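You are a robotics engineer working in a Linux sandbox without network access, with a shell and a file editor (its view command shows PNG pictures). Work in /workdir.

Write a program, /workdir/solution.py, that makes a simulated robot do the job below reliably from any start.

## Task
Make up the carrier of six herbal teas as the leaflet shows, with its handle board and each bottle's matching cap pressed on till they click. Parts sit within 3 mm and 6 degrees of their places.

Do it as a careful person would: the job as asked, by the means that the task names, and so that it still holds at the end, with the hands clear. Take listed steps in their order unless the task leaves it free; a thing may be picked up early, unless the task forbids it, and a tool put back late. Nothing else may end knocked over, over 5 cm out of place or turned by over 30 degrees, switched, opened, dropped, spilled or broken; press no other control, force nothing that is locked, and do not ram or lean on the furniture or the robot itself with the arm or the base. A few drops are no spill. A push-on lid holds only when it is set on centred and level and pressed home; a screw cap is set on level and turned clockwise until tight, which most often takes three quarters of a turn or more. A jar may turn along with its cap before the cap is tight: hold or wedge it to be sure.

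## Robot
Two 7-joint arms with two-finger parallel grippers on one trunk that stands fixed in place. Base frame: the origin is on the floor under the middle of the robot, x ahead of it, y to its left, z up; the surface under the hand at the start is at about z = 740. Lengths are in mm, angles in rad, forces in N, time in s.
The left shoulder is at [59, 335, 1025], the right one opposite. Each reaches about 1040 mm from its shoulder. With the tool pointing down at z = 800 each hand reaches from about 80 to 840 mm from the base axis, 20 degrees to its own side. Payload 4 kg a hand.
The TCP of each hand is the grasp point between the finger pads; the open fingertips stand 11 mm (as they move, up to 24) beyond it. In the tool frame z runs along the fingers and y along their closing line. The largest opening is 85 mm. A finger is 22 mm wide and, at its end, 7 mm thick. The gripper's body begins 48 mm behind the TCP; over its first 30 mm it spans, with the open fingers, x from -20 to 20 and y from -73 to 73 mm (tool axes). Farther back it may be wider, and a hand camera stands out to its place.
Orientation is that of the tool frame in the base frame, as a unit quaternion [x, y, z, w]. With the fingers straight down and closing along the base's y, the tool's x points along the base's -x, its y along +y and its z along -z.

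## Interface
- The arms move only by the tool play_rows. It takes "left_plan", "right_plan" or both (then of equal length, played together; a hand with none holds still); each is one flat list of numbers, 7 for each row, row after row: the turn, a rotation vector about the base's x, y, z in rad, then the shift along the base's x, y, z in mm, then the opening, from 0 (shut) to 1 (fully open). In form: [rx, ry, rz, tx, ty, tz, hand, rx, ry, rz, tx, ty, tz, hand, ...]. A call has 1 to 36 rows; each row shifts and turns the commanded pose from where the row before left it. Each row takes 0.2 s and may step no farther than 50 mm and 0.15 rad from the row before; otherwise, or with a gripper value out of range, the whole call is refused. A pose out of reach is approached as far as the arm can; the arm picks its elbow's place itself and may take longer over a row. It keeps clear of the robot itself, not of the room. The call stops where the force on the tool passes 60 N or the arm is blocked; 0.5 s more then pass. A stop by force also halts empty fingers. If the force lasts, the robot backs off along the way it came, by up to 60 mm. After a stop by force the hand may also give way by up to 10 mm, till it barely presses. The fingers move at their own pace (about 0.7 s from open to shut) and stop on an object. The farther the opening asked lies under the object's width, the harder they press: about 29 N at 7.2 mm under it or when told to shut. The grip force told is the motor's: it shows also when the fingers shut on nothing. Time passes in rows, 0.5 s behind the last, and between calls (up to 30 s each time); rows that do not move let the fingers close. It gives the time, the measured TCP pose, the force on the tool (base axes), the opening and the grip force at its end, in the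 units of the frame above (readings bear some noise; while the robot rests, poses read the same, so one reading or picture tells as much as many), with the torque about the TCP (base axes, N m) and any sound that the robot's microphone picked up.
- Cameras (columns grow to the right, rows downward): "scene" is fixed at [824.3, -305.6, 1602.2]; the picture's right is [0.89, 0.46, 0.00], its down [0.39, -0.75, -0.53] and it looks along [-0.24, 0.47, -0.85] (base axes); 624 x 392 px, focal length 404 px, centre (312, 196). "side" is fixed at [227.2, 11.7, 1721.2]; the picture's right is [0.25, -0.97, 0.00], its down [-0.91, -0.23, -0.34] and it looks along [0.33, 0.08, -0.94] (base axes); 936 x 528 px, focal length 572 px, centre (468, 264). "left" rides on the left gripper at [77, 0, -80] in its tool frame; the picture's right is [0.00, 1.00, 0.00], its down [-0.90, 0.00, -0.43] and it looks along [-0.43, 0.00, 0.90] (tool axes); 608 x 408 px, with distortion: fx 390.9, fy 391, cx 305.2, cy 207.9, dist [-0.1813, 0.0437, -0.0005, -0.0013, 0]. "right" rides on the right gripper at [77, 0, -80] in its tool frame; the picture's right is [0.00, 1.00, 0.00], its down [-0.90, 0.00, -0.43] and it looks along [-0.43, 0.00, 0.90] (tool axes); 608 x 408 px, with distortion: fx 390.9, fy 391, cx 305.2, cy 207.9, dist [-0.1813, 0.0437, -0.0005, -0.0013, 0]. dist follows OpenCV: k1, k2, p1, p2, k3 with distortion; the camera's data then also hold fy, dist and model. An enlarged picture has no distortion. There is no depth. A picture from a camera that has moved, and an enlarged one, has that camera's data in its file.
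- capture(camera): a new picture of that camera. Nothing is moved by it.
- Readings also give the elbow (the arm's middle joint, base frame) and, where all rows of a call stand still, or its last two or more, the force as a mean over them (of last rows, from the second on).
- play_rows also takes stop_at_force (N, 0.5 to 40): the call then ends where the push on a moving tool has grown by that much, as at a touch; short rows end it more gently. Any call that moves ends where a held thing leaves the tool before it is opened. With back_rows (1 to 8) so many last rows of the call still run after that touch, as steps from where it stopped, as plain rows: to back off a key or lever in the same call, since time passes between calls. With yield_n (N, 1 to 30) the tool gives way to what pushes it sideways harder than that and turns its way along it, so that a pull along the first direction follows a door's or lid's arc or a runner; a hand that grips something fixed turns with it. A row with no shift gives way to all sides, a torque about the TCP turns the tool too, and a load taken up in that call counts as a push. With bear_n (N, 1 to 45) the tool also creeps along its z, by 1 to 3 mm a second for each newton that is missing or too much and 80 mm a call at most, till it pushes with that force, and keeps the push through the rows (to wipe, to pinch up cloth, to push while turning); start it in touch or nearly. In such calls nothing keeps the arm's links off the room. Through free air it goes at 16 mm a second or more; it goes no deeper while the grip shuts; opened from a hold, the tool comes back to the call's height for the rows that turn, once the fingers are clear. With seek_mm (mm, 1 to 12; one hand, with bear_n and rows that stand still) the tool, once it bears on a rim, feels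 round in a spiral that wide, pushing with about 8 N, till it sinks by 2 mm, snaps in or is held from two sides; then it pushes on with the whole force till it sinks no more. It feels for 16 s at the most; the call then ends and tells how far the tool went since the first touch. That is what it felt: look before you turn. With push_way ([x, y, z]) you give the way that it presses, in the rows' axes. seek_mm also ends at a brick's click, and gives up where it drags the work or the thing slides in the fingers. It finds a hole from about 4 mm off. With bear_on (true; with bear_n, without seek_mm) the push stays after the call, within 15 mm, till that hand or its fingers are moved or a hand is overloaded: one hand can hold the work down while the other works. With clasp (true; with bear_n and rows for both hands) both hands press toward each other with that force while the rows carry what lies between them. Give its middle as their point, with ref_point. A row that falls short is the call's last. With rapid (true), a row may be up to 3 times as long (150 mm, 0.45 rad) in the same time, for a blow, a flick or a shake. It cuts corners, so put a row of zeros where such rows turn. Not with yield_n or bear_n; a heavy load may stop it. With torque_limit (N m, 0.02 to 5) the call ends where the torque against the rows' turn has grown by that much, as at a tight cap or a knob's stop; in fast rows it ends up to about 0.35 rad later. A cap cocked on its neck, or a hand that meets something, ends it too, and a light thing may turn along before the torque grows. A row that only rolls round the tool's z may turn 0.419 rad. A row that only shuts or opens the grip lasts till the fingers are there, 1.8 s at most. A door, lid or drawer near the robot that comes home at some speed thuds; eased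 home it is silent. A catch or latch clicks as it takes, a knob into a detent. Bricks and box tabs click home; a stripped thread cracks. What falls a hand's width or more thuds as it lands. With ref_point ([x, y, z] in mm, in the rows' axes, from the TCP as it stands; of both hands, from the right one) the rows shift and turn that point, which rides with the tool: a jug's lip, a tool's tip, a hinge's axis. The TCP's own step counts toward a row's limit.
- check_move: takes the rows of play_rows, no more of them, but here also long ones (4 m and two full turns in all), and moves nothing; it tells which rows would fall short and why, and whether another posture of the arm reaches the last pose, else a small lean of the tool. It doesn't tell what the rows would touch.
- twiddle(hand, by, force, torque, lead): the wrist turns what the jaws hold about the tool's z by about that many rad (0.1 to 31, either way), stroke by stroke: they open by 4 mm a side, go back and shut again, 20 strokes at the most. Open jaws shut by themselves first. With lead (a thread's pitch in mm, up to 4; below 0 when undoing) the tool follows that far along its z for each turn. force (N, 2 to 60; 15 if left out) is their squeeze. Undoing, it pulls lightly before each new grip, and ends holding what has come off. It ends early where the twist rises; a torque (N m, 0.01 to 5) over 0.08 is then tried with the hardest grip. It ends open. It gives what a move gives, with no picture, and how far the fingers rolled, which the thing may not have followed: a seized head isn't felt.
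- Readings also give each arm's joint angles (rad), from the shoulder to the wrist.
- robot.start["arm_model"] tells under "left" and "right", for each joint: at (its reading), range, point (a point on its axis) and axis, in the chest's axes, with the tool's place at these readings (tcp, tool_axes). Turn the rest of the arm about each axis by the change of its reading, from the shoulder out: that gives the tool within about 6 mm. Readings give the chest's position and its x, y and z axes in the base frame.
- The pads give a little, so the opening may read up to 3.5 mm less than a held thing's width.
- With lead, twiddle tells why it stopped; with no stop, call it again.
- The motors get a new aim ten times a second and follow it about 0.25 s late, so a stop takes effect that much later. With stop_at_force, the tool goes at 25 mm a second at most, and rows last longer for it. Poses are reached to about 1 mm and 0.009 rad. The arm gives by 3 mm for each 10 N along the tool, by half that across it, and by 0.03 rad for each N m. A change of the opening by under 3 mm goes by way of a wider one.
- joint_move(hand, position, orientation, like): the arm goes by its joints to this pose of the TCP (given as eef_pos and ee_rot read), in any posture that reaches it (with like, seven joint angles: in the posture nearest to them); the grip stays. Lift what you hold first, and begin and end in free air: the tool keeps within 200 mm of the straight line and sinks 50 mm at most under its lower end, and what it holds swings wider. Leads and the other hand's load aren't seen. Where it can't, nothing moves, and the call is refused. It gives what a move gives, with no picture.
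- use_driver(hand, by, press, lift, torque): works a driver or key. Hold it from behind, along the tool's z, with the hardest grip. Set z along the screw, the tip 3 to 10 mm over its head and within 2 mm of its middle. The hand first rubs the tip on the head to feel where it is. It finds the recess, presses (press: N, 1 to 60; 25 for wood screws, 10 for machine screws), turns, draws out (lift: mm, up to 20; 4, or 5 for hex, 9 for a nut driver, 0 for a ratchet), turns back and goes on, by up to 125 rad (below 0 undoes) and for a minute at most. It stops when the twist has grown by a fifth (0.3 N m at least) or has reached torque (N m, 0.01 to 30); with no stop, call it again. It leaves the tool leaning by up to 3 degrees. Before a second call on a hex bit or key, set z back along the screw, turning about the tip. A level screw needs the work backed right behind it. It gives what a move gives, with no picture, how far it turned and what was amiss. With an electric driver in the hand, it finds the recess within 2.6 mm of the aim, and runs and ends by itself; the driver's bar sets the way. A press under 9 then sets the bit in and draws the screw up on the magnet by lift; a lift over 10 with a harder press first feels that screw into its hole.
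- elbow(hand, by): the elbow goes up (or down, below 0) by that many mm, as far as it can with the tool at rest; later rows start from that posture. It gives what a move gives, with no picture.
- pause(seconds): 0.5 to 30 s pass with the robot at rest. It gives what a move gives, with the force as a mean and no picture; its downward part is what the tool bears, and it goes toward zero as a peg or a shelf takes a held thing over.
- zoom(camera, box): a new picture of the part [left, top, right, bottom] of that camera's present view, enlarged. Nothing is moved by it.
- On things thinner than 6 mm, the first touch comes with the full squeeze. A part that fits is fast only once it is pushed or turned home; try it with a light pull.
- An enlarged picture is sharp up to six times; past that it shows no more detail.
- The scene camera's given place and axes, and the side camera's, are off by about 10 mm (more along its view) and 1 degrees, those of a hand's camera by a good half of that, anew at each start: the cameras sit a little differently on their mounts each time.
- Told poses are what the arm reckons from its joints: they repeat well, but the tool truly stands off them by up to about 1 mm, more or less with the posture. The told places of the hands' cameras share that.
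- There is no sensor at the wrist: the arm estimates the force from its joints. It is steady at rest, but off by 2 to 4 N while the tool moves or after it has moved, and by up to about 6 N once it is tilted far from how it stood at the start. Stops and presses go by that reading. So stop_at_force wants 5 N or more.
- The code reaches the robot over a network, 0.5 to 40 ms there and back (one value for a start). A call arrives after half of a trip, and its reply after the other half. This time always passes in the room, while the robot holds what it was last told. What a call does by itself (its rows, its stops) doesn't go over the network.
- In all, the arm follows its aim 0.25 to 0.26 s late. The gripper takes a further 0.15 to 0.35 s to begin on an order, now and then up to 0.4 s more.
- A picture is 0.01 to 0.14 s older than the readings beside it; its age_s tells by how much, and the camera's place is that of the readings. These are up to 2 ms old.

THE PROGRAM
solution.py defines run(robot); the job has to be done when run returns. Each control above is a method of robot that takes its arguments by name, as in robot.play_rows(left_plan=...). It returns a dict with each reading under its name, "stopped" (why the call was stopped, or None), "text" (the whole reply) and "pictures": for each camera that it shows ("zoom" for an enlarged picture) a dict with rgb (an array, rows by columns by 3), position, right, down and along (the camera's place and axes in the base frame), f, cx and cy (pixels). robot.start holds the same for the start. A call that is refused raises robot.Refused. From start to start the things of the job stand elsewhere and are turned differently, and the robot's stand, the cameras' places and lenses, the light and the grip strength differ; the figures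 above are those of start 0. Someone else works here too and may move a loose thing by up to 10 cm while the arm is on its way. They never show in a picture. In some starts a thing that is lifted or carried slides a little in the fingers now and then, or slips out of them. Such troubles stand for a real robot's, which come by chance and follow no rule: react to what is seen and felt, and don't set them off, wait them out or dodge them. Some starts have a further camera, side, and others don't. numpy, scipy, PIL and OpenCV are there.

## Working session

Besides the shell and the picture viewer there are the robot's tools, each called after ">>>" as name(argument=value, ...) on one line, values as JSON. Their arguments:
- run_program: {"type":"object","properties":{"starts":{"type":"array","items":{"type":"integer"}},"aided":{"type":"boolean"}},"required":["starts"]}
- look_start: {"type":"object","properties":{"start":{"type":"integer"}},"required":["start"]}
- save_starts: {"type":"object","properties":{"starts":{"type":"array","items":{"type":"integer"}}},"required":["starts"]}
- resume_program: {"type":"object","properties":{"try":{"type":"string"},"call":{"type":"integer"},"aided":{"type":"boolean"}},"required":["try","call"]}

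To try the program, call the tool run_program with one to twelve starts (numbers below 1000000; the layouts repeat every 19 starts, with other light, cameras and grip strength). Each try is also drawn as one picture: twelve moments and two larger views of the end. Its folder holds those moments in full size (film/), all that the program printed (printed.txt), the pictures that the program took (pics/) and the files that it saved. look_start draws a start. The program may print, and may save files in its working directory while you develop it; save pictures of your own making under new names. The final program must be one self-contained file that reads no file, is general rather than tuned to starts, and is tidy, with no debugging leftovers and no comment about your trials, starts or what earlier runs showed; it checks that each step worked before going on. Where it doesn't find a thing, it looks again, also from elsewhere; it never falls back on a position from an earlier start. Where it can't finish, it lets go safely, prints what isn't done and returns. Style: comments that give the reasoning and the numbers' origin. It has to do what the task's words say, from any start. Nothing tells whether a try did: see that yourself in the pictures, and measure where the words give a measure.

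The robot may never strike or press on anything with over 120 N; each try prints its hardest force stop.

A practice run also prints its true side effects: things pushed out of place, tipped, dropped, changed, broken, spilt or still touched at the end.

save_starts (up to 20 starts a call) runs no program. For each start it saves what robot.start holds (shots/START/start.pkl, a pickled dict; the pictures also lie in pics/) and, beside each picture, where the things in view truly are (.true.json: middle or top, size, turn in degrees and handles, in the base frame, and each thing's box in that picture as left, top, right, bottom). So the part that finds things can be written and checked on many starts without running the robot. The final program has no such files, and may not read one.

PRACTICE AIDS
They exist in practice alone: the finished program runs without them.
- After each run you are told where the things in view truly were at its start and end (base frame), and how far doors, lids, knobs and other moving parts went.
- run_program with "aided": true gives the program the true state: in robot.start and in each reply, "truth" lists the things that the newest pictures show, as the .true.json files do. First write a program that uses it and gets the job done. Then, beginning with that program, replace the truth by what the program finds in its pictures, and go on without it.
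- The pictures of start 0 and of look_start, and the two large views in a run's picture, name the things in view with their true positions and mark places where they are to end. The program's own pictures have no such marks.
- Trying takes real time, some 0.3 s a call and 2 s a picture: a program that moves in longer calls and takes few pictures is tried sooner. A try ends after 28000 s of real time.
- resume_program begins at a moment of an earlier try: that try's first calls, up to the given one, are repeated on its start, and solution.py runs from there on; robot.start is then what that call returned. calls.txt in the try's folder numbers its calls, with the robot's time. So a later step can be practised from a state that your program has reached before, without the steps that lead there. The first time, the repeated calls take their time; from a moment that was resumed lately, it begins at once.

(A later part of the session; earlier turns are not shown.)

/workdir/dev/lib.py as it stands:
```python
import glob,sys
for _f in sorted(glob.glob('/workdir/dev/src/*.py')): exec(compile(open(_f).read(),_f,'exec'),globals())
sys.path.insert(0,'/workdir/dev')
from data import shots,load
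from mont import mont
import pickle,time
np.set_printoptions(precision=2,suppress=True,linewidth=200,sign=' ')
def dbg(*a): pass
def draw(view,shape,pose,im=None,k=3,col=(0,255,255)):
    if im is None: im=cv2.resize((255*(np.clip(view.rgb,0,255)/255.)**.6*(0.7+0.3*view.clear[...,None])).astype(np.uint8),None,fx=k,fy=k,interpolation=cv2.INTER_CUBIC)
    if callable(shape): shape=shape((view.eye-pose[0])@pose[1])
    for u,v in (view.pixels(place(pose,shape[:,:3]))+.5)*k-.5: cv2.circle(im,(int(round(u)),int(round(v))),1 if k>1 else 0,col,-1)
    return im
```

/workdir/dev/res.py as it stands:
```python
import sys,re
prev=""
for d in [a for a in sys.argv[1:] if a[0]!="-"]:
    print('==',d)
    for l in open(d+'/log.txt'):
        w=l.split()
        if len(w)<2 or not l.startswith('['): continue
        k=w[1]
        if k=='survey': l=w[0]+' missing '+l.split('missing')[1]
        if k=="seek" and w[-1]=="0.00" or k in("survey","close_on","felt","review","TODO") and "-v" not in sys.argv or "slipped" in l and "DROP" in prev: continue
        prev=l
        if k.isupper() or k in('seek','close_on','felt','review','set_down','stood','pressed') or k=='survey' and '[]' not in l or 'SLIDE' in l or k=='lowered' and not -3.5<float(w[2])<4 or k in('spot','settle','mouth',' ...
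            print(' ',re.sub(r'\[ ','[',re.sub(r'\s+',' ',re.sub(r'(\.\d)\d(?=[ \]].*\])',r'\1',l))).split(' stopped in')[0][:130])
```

```bash
cd /workdir; for s in 54 62 63; do python dev/res.py runs/017_start$s | grep -v " seek \|stood" | cut -c1-100 | awk '{k=$2$3$4$5$6$7; if(k!=p)print; p=k}' | head -34; done
```

```text
== runs/017_start54
  [43] DROP divider 4 11 [717.1 -0.6 900.56] 
  [101] settle handle [0.3 -0.2 -0.07] 0.58 
  [116] DROP divider 3 10 [732.7 -64.0 900.37] 
  [119] set_down handle [615. -200. 740.] -29.999999999999996 
  [122] DROP handle 1 8 [608.8 -196.3 963.54] 
  [167] FOUND handle 0.5 [611.4 -198.3 825.29] tilt 0 
  [220] FOUND divider 0.8 [748.7 -106.2 759.94] tilt 94 
  [220] RESCUE right [0. 0. 33.] 66 tilt 8 handover 
  [243] set_down divider [420. 55. 740.] -75.0 
  [310] lowered 57.6 False
  [316] lowered 56.4 False
  [322] lowered 56.6 False
  [328] lowered 56.3 False
  [334] lowered 55.7 False
  [340] lowered 55.0 False
  [346] lowered 56.0 False
  [352] lowered 55.2 False
  [354] PRINT Setback: the handle does not go in 
  [357] set_down handle [420. 175. 740.] 105.00000000000001 
  [435] FOUND handle 0.6 [479.3 195.9 778.15] tilt 65 
  [435] RESCUE right [-11. 0. 160.5] 19 tilt 25 handover 
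  [444] PRINT Setback: a move was stopped:
  [446] PRINT Setback: the arm fell short 
  [464] PRINT Not done: 1 handle, 2 yellow bottle, 2 red bottle, 2 green bottle, 2 yellow cap, 2 red
== runs/017_start62
  [29] DROP divider 4 11 [717.2 -0.9 900.17] 
  [77] PRINT Setback: the fingers touched something on the way to the divider 
  [80] set_down handle [615. -200. 740.] -15.000000000000002 
  [83] DROP handle 2 9 [606.6 -198.6 946.53] 
  [120] PRINT Setback: the fingers touched something on the way to the divider 
  [162] FOUND divider 0.8 [750.4 -53.2 785.01] tilt 38 
  [162] RESCUE right [13. 0. 57.] 5 tilt 38 
  [169] SHALLOWER 17.5 
  [172] SHALLOWER 16.4 
  [175] PRINT Setback: the fingers missed the divider 
  [218] FOUND divider 0.5 [753.9 -57.2 788.55] tilt 34 
  [218] RESCUE right [25. 0. 57.] 5 tilt 35 
  [226] SHALLOWER 16.1 
  [229] SHALLOWER 13.3 
  [232] PRINT Setback: the fingers missed the divider 
  [263] PRINT Setback: there is no room to grip the divider 
  [305] FOUND divider 0.8 [767.1 -30.4 756.68] tilt 89 
  [305] RESCUE right [-44. 0. 33.] 66 tilt 22 handover 
  [307] PRINT Setback: the arm fell short 
  [323] PRINT Not done: 2 divider, 1 handle, 2 yellow bottle, 2 red bottle, 2 green bottle, 2 yellow
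== runs/017_start63
  [29] DROP divider 5 12 [722.6 29.5 901.56] 
  [89] PRINT Setback: no divider stands ready 
  [92] set_down handle [555. -200. 740.] -29.999999999999996 
  [138] FOUND divider 0.5 [781.2 35.9 778.32] tilt 89 
  [138] RESCUE left [0. 0. 33.] 66 tilt 17 handover 
  [161] set_down divider [465. -5. 740.] -29.999999999999996 
  [162] DROP divider 1 8 [447.5 -59.1 994.17] 
  [216] FOUND handle 0.5 [556.0 -199.0 825.59] tilt 0 
  [313] FOUND divider 0.5 [677.0 62.4 804.38] tilt 96 
  [313] DRAW left divider [677.0 62.4 809.2] [60. 30. 0.] 18 
  [359] FOUND divider 0.5 [678.0 63.1 806.07] tilt 87 
  [359] DRAW left divider [678.0 63.1 809.8] [-105. -105. 0.] 30 
  [416] FOUND handle 0.7 [556.0 -199.0 825.65] tilt 0 
  [416] RESCUE right [-16.8 0. 117. ] 5 tilt 0 
  [424] set_down handle [450. -200. 740.] 119.99999999999999 
  [486] FOUND divider 0.5 [513.3 262.8 769.94] tilt 0 
  [486] RESCUE left [37. 0. 57.] 5 tilt 0 
  [495] set_down divider [450. 85. 740.] -165.0 
  [533] DROP divider 3 10 [449.1 85.1 900.76] 
  [585] FOUND handle 0.6 [449.5 -199.9 825.77] tilt 0 
  [627] FOUND divider 0.7 [455.1 88.1 774.76] tilt 1 
  [684] lowered 54.8 False
  [690] lowered 38.0 False
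  [696] lowered 56.4 False
  [702] lowered 38.1 False
  [708] lowered 55.3 False
  [714] lowered 57.2 False
  [720] lowered 38.3 False
  [726] lowered 38.2 False
  [728] PRINT Setback: the handle does not go in 
  [731] set_down handle [510. -35. 740.] -45.00000000000001 
  [782] lowered 37.4 False
  [788] lowered 37.5 False
```

```bash
cd /workdir && cat dev/tr.py | head -20; sed -n '/^\[29[0-9]\]/,/^\[317\]/p' runs/017_start54/log.txt | cut -c1-120 | head -14; python dev/tr.py runs/017_start54 handle 292 316 | cut -c1-150;  sed -n '/^\[66[0-9]\]/,/^\[691\]/p' runs/017_start63/log.txt | cut -c1-120 | head -14; python dev/tr.py runs/017_start63 handle 665 690 | cut -c1-150
```

```text
from lib import *
d,name,a,b=sys.argv[1],sys.argv[2],int(sys.argv[3]),int(sys.argv[4])
prev=None
for s in shots(d):
    if a<=s['n']<=b and s['truth']:
        o=[(np.round(t['centre']).astype(int).tolist(),t['yaw'],t.get('tilt'),t.get('foot_top_z')) for t in s['truth'] if name in t['name']]
        if o: print(s['n'],s['cam'],np.round(s.get('tcp',0),1),o)
[291] placed divider [-1.41 -0.7   2.65] 0.90
[292] take handle [ 612.02 -197.85  740.95] cost 5.0 yaw -29 put 96 tilt 40
[294] elbow [ 173.9 -147.9 1386.9] [ 184.1 -170.1 1393.8] [0.941, 0.494, 0.548, 1.782, 0.592, 0.611, -1.443] [-1.47 -0.0
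[295] bottle? [ 674.6  -172.41  740.08] 0.89 0.51 {'yellow': 0.0, 'red': 0.0, 'green': 0.0, 'wood': 0.0, 'grey': 1.0}
[295] spot handle [ 612.48 -197.66  742.46] [0.46 0.19 1.51] 0.97
[297] settle handle [-1.01  0.21 -0.02] 0.66
[301] settle handle [ 0.88  0.71 -0.14] 0.97
[304] elbow [ 388.9 -387.  1282. ] [ 354.9 -310.1 1323.8] [0.087, 0.784, -0.297, 1.086, -0.508, 1.206, 1.553] [-0.84 -0.
[305] carrier [616.02 119.1  739.45] 6.07 [ 1.35 -0.51  0.24] 0.95
[308] carrier [615.89 118.94 739.13] 6.09 [-0.13 -0.16 -0.33] 0.96
[310] lowered 57.6 False stopped in row 18 (right hand): the force on the t
[314] carrier [615.91 119.02 738.97] 6.08 [ 0.02  0.08 -0.16] 0.98
[316] lowered 56.4 False stopped in row 19 (right hand): the force on the t
[320] carrier [615.77 119.03 738.91] 6.01 [-0.14  0.01 -0.07] 0.98
295 right [ 602.5 -194.5  972.9] [([613, -199, 825], -29.0, 0, [740.0, 910.0])]
297 right [ 603.7 -194.   942.1] [([613, -199, 825], -29.0, 0, [740.0, 910.0])]
301 right [ 603.5 -192.7  913.2] [([613, -198, 825], -29.0, 0, [740.0, 910.0])]
305 right [ 614.9   -0.9 1003.6] [([613, 13, 912], 96.0, 2, [824.0, 1000.0])]
308 right [  616.6   108.9  1003.2] [([615, 123, 912], 96.0, 2, [824.0, 1000.0])]
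314 right [  616.9   108.4  1001.9] [([615, 122, 910], 96.0, 2, [822.0, 998.0])]
[660] carrier [684.76 116.35 740.32] -8.40 [ 0.18 -0.27 -0.39] 0.89
[663] lowered -1.8 False 
[667] placed divider [-1.15  0.02  2.59] 0.82
[668] take handle [ 449.74 -198.45  741.89] cost 5.2 yaw -61 put 82 tilt 40
[670] bottle? [577.54 -95.25 739.46] 0.72 0.44 {'yellow': 0.0, 'red': 0.0, 'green': 0.0, 'wood': 0.0, 'grey': 1.0}
[670] bottle? [ 574.96 -312.73  739.82] 0.41 0.43 {'yellow': 0.0, 'red': 0.0, 'green': 0.0, 'wood': 0.0, 'grey': 0.97}
[670] spot handle [ 449.31 -200.63  742.62] [-0.43 -2.18  0.73] 0.97
[672] settle handle [-1.75 -0.04  0.04] 0.68
[676] settle handle [-0.44 -0.32 -0.16] 1.00
[678] elbow [ 420.2 -407.  1229. ] [ 365.9 -299.1 1311.9] [0.117, 0.824, -0.232, 1.005, -0.536, 1.087, 1.368] [ 1.07  1.
[679] carrier [684.79 117.09 739.44] -8.18 [ 0.03  0.74 -0.88] 0.95
[682] carrier [685.08 116.72 738.69] -8.14 [ 0.29 -0.37 -0.75] 0.95
[684] lowered 54.8 False stopped in row 18 (right hand): the force on the t
[688] carrier [684.91 116.65 738.58] -8.14 [-0.17 -0.07 -0.11] 0.95
667 left [ 674.4   86.6  883.7] [([450, -200, 825], -60.0, 0, [740.0, 910.0])]
670 right [ 446.  -190.2  973. ] [([450, -200, 825], -60.0, 0, [740.0, 910.0])]
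672 right [ 445.5 -193.   941.8] [([450, -200, 825], -60.0, 0, [740.0, 910.0])]
676 right [ 443.1 -193.4  913.1] [([448, -202, 825], -59.0, 0, [740.0, 910.0])]
679 right [  684.4     0.2  1002.3] [([686, 10, 914], 82.0, 0, [829.0, 999.0])]
682 right [  684.2   110.4  1001.7] [([685, 120, 913], 82.0, 0, [828.0, 999.0])]
688 right [  684.3   109.8  1002.5] [([685, 119, 914], 82.0, 0, [829.0, 999.0])]
```

```bash
cd /workdir && wc -l dev/src/* && cat dev/src/00_head.py dev/src/20_vision.py
```

```text
   103 dev/src/00_head.py
   204 dev/src/20_vision.py
   244 dev/src/30_hand.py
   211 dev/src/40_things.py
   221 dev/src/45_fallen.py
   215 dev/src/50_bench.py
   399 dev/src/60_rescue.py
   340 dev/src/70_job.py
  1937 total
"""Makes up the carrier of six herbal teas in the leaflet's order: two dividers,
the handle board, the yellow, red and green bottles, then their caps.

Everything is found with the hands' cameras, each first trued against its own
fingers. A part is looked at again just before it is gripped, and the carrier
just before a part goes in. Parts are lowered by touch and checked by eye.
Lengths are in mm; yaw and tilt in degrees. A pose is (place, axes as columns).
"""
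import collections
import copy
import functools
import itertools

import cv2
import numpy as np
from scipy.spatial import cKDTree
from scipy.spatial.transform import Rotation as Rot

UP = np.array([0.0, 0.0, 1.0])
TABLE = 740.0   # height of the worktop
WALL = 494.0    # y of the wall at the robot's left


class Setback(Exception):
    """A step did not go as meant; the job looks again and tries anew.
    If a part is lost, place is where to look for it first."""

    def __init__(self, what, place=None):
        super().__init__(what)
        self.place = place


# ---------------------------------------------------------------- poses

def spin(yaw):
    return Rot.from_euler('z', yaw, degrees=True).as_matrix()


def tool(yaw, tilt):
    """Tool axes: fingers down, camera on the far side, turned by yaw about the
    vertical, the wrist leaning back by tilt about the closing line."""
    return spin(yaw) @ Rot.from_euler('xy', [180, -tilt], degrees=True).as_matrix()


def turn(vector):
    return Rot.from_rotvec(vector).as_matrix()


def rotvec(axes):
    return Rot.from_matrix(axes).as_rotvec()


def heading(vector):
    return np.degrees(np.arctan2(vector[1], vector[0]))


def place(pose, points):
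    return pose[0] + np.asarray(points, float) @ pose[1].T


def join(outer, inner):
    return place(outer, inner[0]), outer[1] @ inner[1]


def undo(pose):
    return -pose[0] @ pose[1], pose[1].T


def at(x, y, z, yaw=0.0):
    return np.array([x, y, z], float), spin(yaw)


def raised(pose, height):
    return pose[0] + height * UP, pose[1]


def apart(one, other):
    return np.linalg.norm((one[0] - other[0])[:2])


def backed(pose, length):
    """A tool's pose drawn back along its fingers."""
    return pose[0] - length * pose[1][:, 2], pose[1]


def along(way, count=9):
    """Poses spread over the straight legs of a way."""
    return [(a[0] + s * (b[0] - a[0]), turn(s * rotvec(b[1] @ a[1].T)) @ a[1])
            for a, b in zip(way, way[1:]) for s in np.linspace(0, 1, count)]


def unit(vector):
    return vector / (np.linalg.norm(vector) + 1e-9)


def angle(one, other):
    return np.arccos(np.clip(unit(one) @ unit(other), -1, 1))


def lattice(*spans):
    """All combinations of (limit, step) ranges; a 0 stands for no move."""
    axes = [np.arange(-s[0], s[0] + 1e-6, s[1]) if s else [0.0] for s in spans]
    return np.stack(np.meshgrid(*axes), -1).reshape(-1, len(spans))


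# ---------------------------------------------------------------- pictures

# Mixes of red, green and blue in which a thing's edges stand out.
GREY, BLUE, WOOD = (1 / 3, 1 / 3, 1 / 3), (0, 0, 1), (1, 0, -1)
TINT = {'yellow': (0.6, 0.4, -1), 'red': (1, -0.5, -0.5), 'green': (-1.4, 1.4, 0)}


def colour_cast(pictures):
    """A camera's colour of grey: most of what it sees is the grey worktop."""
    rgb = np.vstack([p['rgb'][::4, ::4].reshape(-1, 3) for p in pictures]).astype(float)
    rgb = rgb[(rgb.min(1) > 30) & (rgb.max(1) < 240) & (rgb.min(1) > 0.65 * rgb.max(1))]
    return np.median(rgb / rgb.mean(1, keepdims=True), 0)


class View:
    """A picture with its colour cast taken out, and its camera's pose."""

    def __init__(self, picture, cast, pose):
        self.lens = picture
        self.eye, self.axes = pose
        rgb = np.minimum(picture['rgb'] / cast, 255 / cast.max()).astype(np.float32)
        self.rgb = cv2.GaussianBlur(rgb, (0, 0), 0.7)
        self.clear = np.ones(rgb.shape[:2], np.float32)

    def pixels(self, points):
        d = (points - self.eye) @ self.axes
        x, y = (d[..., k] / np.maximum(d[..., 2], 1.0) for k in (0, 1))
        if 'dist' in self.lens:
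            k1, k2, p1, p2, k3 = self.lens['dist']
            r2 = np.minimum(x * x + y * y, 2.0)
            k = 1 + r2 * (k1 + r2 * (k2 + r2 * k3))
            x, y = (x * k + 2 * p1 * x * y + p2 * (r2 + 2 * x * x),
                    y * k + p1 * (r2 + 2 * y * y) + 2 * p2 * x * y)
        f = self.lens['f']
        uv = np.stack([self.lens['cx'] + f * x, self.lens['cy'] + self.lens.get('fy', f) * y], -1)
        return np.clip(uv, -9999, 9999)

    def across(self, points, tangents):
        """Pixels of edge points, and the edges' left in the picture."""
        uv = self.pixels(points)
        along = self.pixels(points + 0.2 * tangents) - uv
        return uv, along[..., ::-1] * [1, -1] / (np.linalg.norm(along, axis=-1, keepdims=True) + 1e-9)

    def scale(self, point):
        return self.lens['f'] / np.linalg.norm(point - self.eye)

    def read(self, image, uv):
        """The image's values at an array of pixels; 0 outside it."""
        grid = uv.reshape(-1, uv.shape[-2], 2).astype(np.float32)
        values = cv2.remap(image, grid[..., 0], grid[..., 1], cv2.INTER_LINEAR)
        return values.reshape(uv.shape[:-1] + image.shape[2:])

    def sees(self, uv):
        return self.read(self.clear, uv) > 0.999

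    def colours(self, points):
        uv = self.pixels(points)
        return self.read(self.rgb, uv)[self.sees(uv)]

    def channel(self, mix):
        """One mix of the colours, or with None all three."""
        return self.rgb if mix is None else self.rgb @ np.array(mix, np.float32)

    def without(self, hulls):
        """The view less what these convex clouds of points cover."""
        view = copy.copy(self)
        view.clear = self.clear.copy()
        for points in hulls:
            if ((points - self.eye) @ self.axes[:, 2]).min() > 5:
                cv2.fillConvexPoly(view.clear, cv2.convexHull(self.pixels(points).round().astype(np.int32)), 0)
        return view


def nearest(views, point, count):
    return sorted(views, key=lambda view: np.linalg.norm(view.eye - point))[:count]


def path(*corners, step=3.0):
    """Edge samples (point, tangent) along a line whose brighter side is on its left."""
    rows = []
    for a, b in zip(np.array(corners[:-1], float), np.array(corners[1:], float)):
        length = np.linalg.norm(b - a)
        n = max(1, int(length / step))
        rows += [np.r_[a + (b - a) * (k + 0.5) / n, (b - a) / length] for k in range(n)]
    return np.array(rows)


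def ring(radius, z, sense=1):
    """A level circle's edge samples; sense 1 if it is brighter inside, -1 if outside."""
    a = np.arange(48) * 2 * np.pi / 48
    return np.c_[radius * np.cos(a), radius * np.sin(a), z + 0 * a,
                 -sense * np.sin(a), sense * np.cos(a), 0 * a]


def fit(views, edges, mix, pose, slack, reach=2.5):
    """Moves a pose till a shape's edges lie on those of the pictures. edges(eye)
    gives those seen from there, slack is how far the pose may be off along and
    about its own axes (mm, rad), reach how far an edge is sought (mm).
    Gives the pose and the share of the edges in view that agree with it."""
    images = [view.channel(mix) for view in views]
    slack, moved = np.array(slack, float), np.zeros(6)
    for span in reach * np.array([1, 1, 0.6, 0.4, 0.25, 0, 0]):
        rows, gaps, weights, agree = [], [], [], []
        for view, image in zip(views, images):
            shape = edges(place(undo(pose), view.eye))
            points = place(pose, shape[:, :3])
            uv, left = view.across(points, shape[:, 3:] @ pose[1].T)
            scale = view.scale(points.mean(0))
            wide = max(2.0, max(span, 0.6) * scale)
            s = np.arange(-np.ceil(wide) - 1, np.ceil(wide) + 1.1, 0.5)
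            line, along = uv[:, None] + left[:, None] * s[:, None], left[:, None, ::-1] * [-1, 1]
            profile = sum(view.read(image, line + k * along) for k in (-1, 0, 1)) / 3
            rise = profile[:, 2:] - profile[:, :-2]
            rise = np.linalg.norm(rise, axis=2) / 1.5 if mix is None else rise
            a, b, c, s = rise[:, :-2], rise[:, 1:-1], rise[:, 2:], s[2:-2]
            # A picture's grain makes steps of up to 1.5 grey levels a pixel.
            peak = np.where((b >= a) & (b > c) & (b > 1.5), b, 0)
            best = np.arange(len(b)), np.argmax(np.sqrt(peak) * np.exp(-0.7 * (s / wide) ** 2), 1)
            gap = s[best[1]] + 0.25 * np.clip((a - c) / np.minimum(a - 2 * b + c, -1e-6), -2, 2)[best]
            seen = view.sees(uv + 2 * left) & view.sees(uv - 2 * left)
            pull = np.stack([((view.pixels(points + 0.1 * axis) - uv) * left).sum(1) / 0.1
                             for axis in pose[1].T], 1)
            rows.append(np.c_[pull, np.cross(shape[:, :3], pull)] / wide)
            gaps.append(gap / wide)
            weights.append(seen * peak[best] / (peak[best] + 4))
            agree.append(((np.abs(gap) < max(0.8, 0.5 * scale)) & (peak[best] > 0))[seen])
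        rows, gaps, weights = np.vstack(rows) * slack, np.hstack(gaps), np.hstack(weights)
        step = np.zeros(6)
        for _ in range(4):
            # Edges further off than a third of the search count less and less.
            w = weights / (0.3 + (gaps - rows @ step) ** 2 / 0.3) ** 2
            step = np.linalg.solve((rows.T * w) @ rows + np.eye(6), (rows.T * w) @ gaps - moved)
        moved += step
        pose = join(pose, ((step * slack)[:3], turn((step * slack)[3:])))
    agree = np.hstack(agree)
    return pose, agree.sum() / max(len(agree), 0.25 * len(shape))


def nudge(view, edges, mix, pose, ways):
    """The best for a shape of a set of moves, each (shift, turn) in the pose's own axes."""
    shape = edges(place(undo(pose), view.eye))
    shape = shape[view.sees(view.pixels(place(pose, shape[:, :3])))]
    if not len(shape):
        return pose
    shape = shape[::1 + len(shape) // 90]
    places, axes = place(pose, ways[:, :3]), pose[1] @ turn(ways[:, 3:])
    points, tangents = (np.einsum('kij,nj->kni', axes, shape[:, k:k + 3]) for k in (0, 3))
    uv, left = view.across(places[:, None] + points, tangents)
    wide = max(1.5, view.scale(place(pose, shape[:, :3].mean(0))))
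    image = cv2.GaussianBlur(view.channel(mix), (0, 0), wide / 2)
    rise = view.read(image, uv + wide * left) - view.read(image, uv - wide * left)
    rise = np.linalg.norm(rise, axis=2) if mix is None else rise
    best = np.argmax((rise / (np.abs(rise) + 10) * view.sees(uv)).sum(1))
    return places[best], axes[best]


def search(views, shape, mix, foot, middle, half, yaws=(0.0,), count=16):
    """Seeks the level edges of a thing whose foot is at that height, within half
    (x, y) of a middle. All pictures are laid on the edges' plane, where only what
    lies in it coincides. Gives (score, pose), best first."""
    step = 1.5
    rim = int(np.linalg.norm(shape[:, :2], axis=1).max() / step) + 2
    x, y = (m + step * np.arange(-int(h / step) - rim, int(h / step) + rim + 1)
            for m, h in zip(middle[:2], np.broadcast_to(half, 2)))
    grid = np.stack([*np.meshgrid(x, y, indexing='ij'), np.full((len(x), len(y)), foot + shape[0, 2])], -1)
    slope, seen = np.zeros((len(x), len(y), 2), np.float32), np.zeros((len(x), len(y)), np.float32)
    for view in views:
        uv = view.pixels(grid.astype(np.float32))
        rise = np.stack(np.gradient(cv2.GaussianBlur(view.read(view.channel(mix), uv), (0, 0), 0.8)), -1)
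        valid = cv2.erode(view.sees(uv).astype(np.uint8), np.ones((5, 5), np.uint8))
        slope += valid[..., None] * rise / (np.linalg.norm(rise, axis=2, keepdims=True) + 2.5)
        seen += valid
    slope /= np.maximum(seen, 1)[..., None]
    best, best_yaw = np.zeros(seen.shape), np.zeros(seen.shape)
    for yaw in yaws:
        points, along = (shape[:, k:k + 3] @ spin(yaw).T for k in (0, 3))
        stamp = np.zeros((2 * rim + 1, 2 * rim + 1, 3), np.float32)
        np.add.at(stamp, tuple((points[:, :2] / step).round().astype(int).T + rim),
                  np.c_[-along[:, 1], along[:, 0], np.ones(len(shape))] / len(shape))
        score = sum(cv2.filter2D(slope[..., k], -1, stamp[..., k]) for k in (0, 1))
        score /= np.maximum(0.7, cv2.filter2D(np.minimum(seen, 1), -1, stamp[..., 2]))
        best_yaw[score > best], best = yaw, np.maximum(best, score)
    best, found = best[rim:-rim, rim:-rim].copy(), []
    while len(found) < count and best.max() > 0.25:
        i, j = np.unravel_index(np.argmax(best), best.shape)
        found.append((best[i, j], at(x[i + rim], y[j + rim], foot, best_yaw[i + rim, j + rim])))
        cv2.circle(best, (int(j), int(i)), 16, 0, -1)
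    return found


def colour_map(rgb):
    """Which of these colours are yellow, red, green, wood and grey. The wood's hue
    is 32 degrees, the caps' are 42, 2 and 140; a gleam pales them but keeps the hue."""
    hsv = cv2.cvtColor(np.asarray(rgb, np.float32)[None], cv2.COLOR_RGB2HSV)[0] if len(rgb) else np.zeros((0, 3))
    hue, sat = (hsv[:, 0] + 90) % 360 - 90, hsv[:, 1]
    return {'yellow': (hue > 34) & (hue < 56) & (sat > 0.35), 'red': (np.abs(hue - 2) < 17) & (sat > 0.3),
            'green': (hue > 95) & (hue < 175) & (sat > 0.13), 'wood': (hue > 19) & (hue < 41) & (sat > 0.15),
            'grey': sat < 0.13}


def shares(rgb):
    return {name: found.sum() / max(1, len(found)) for name, found in colour_map(rgb).items()}
```

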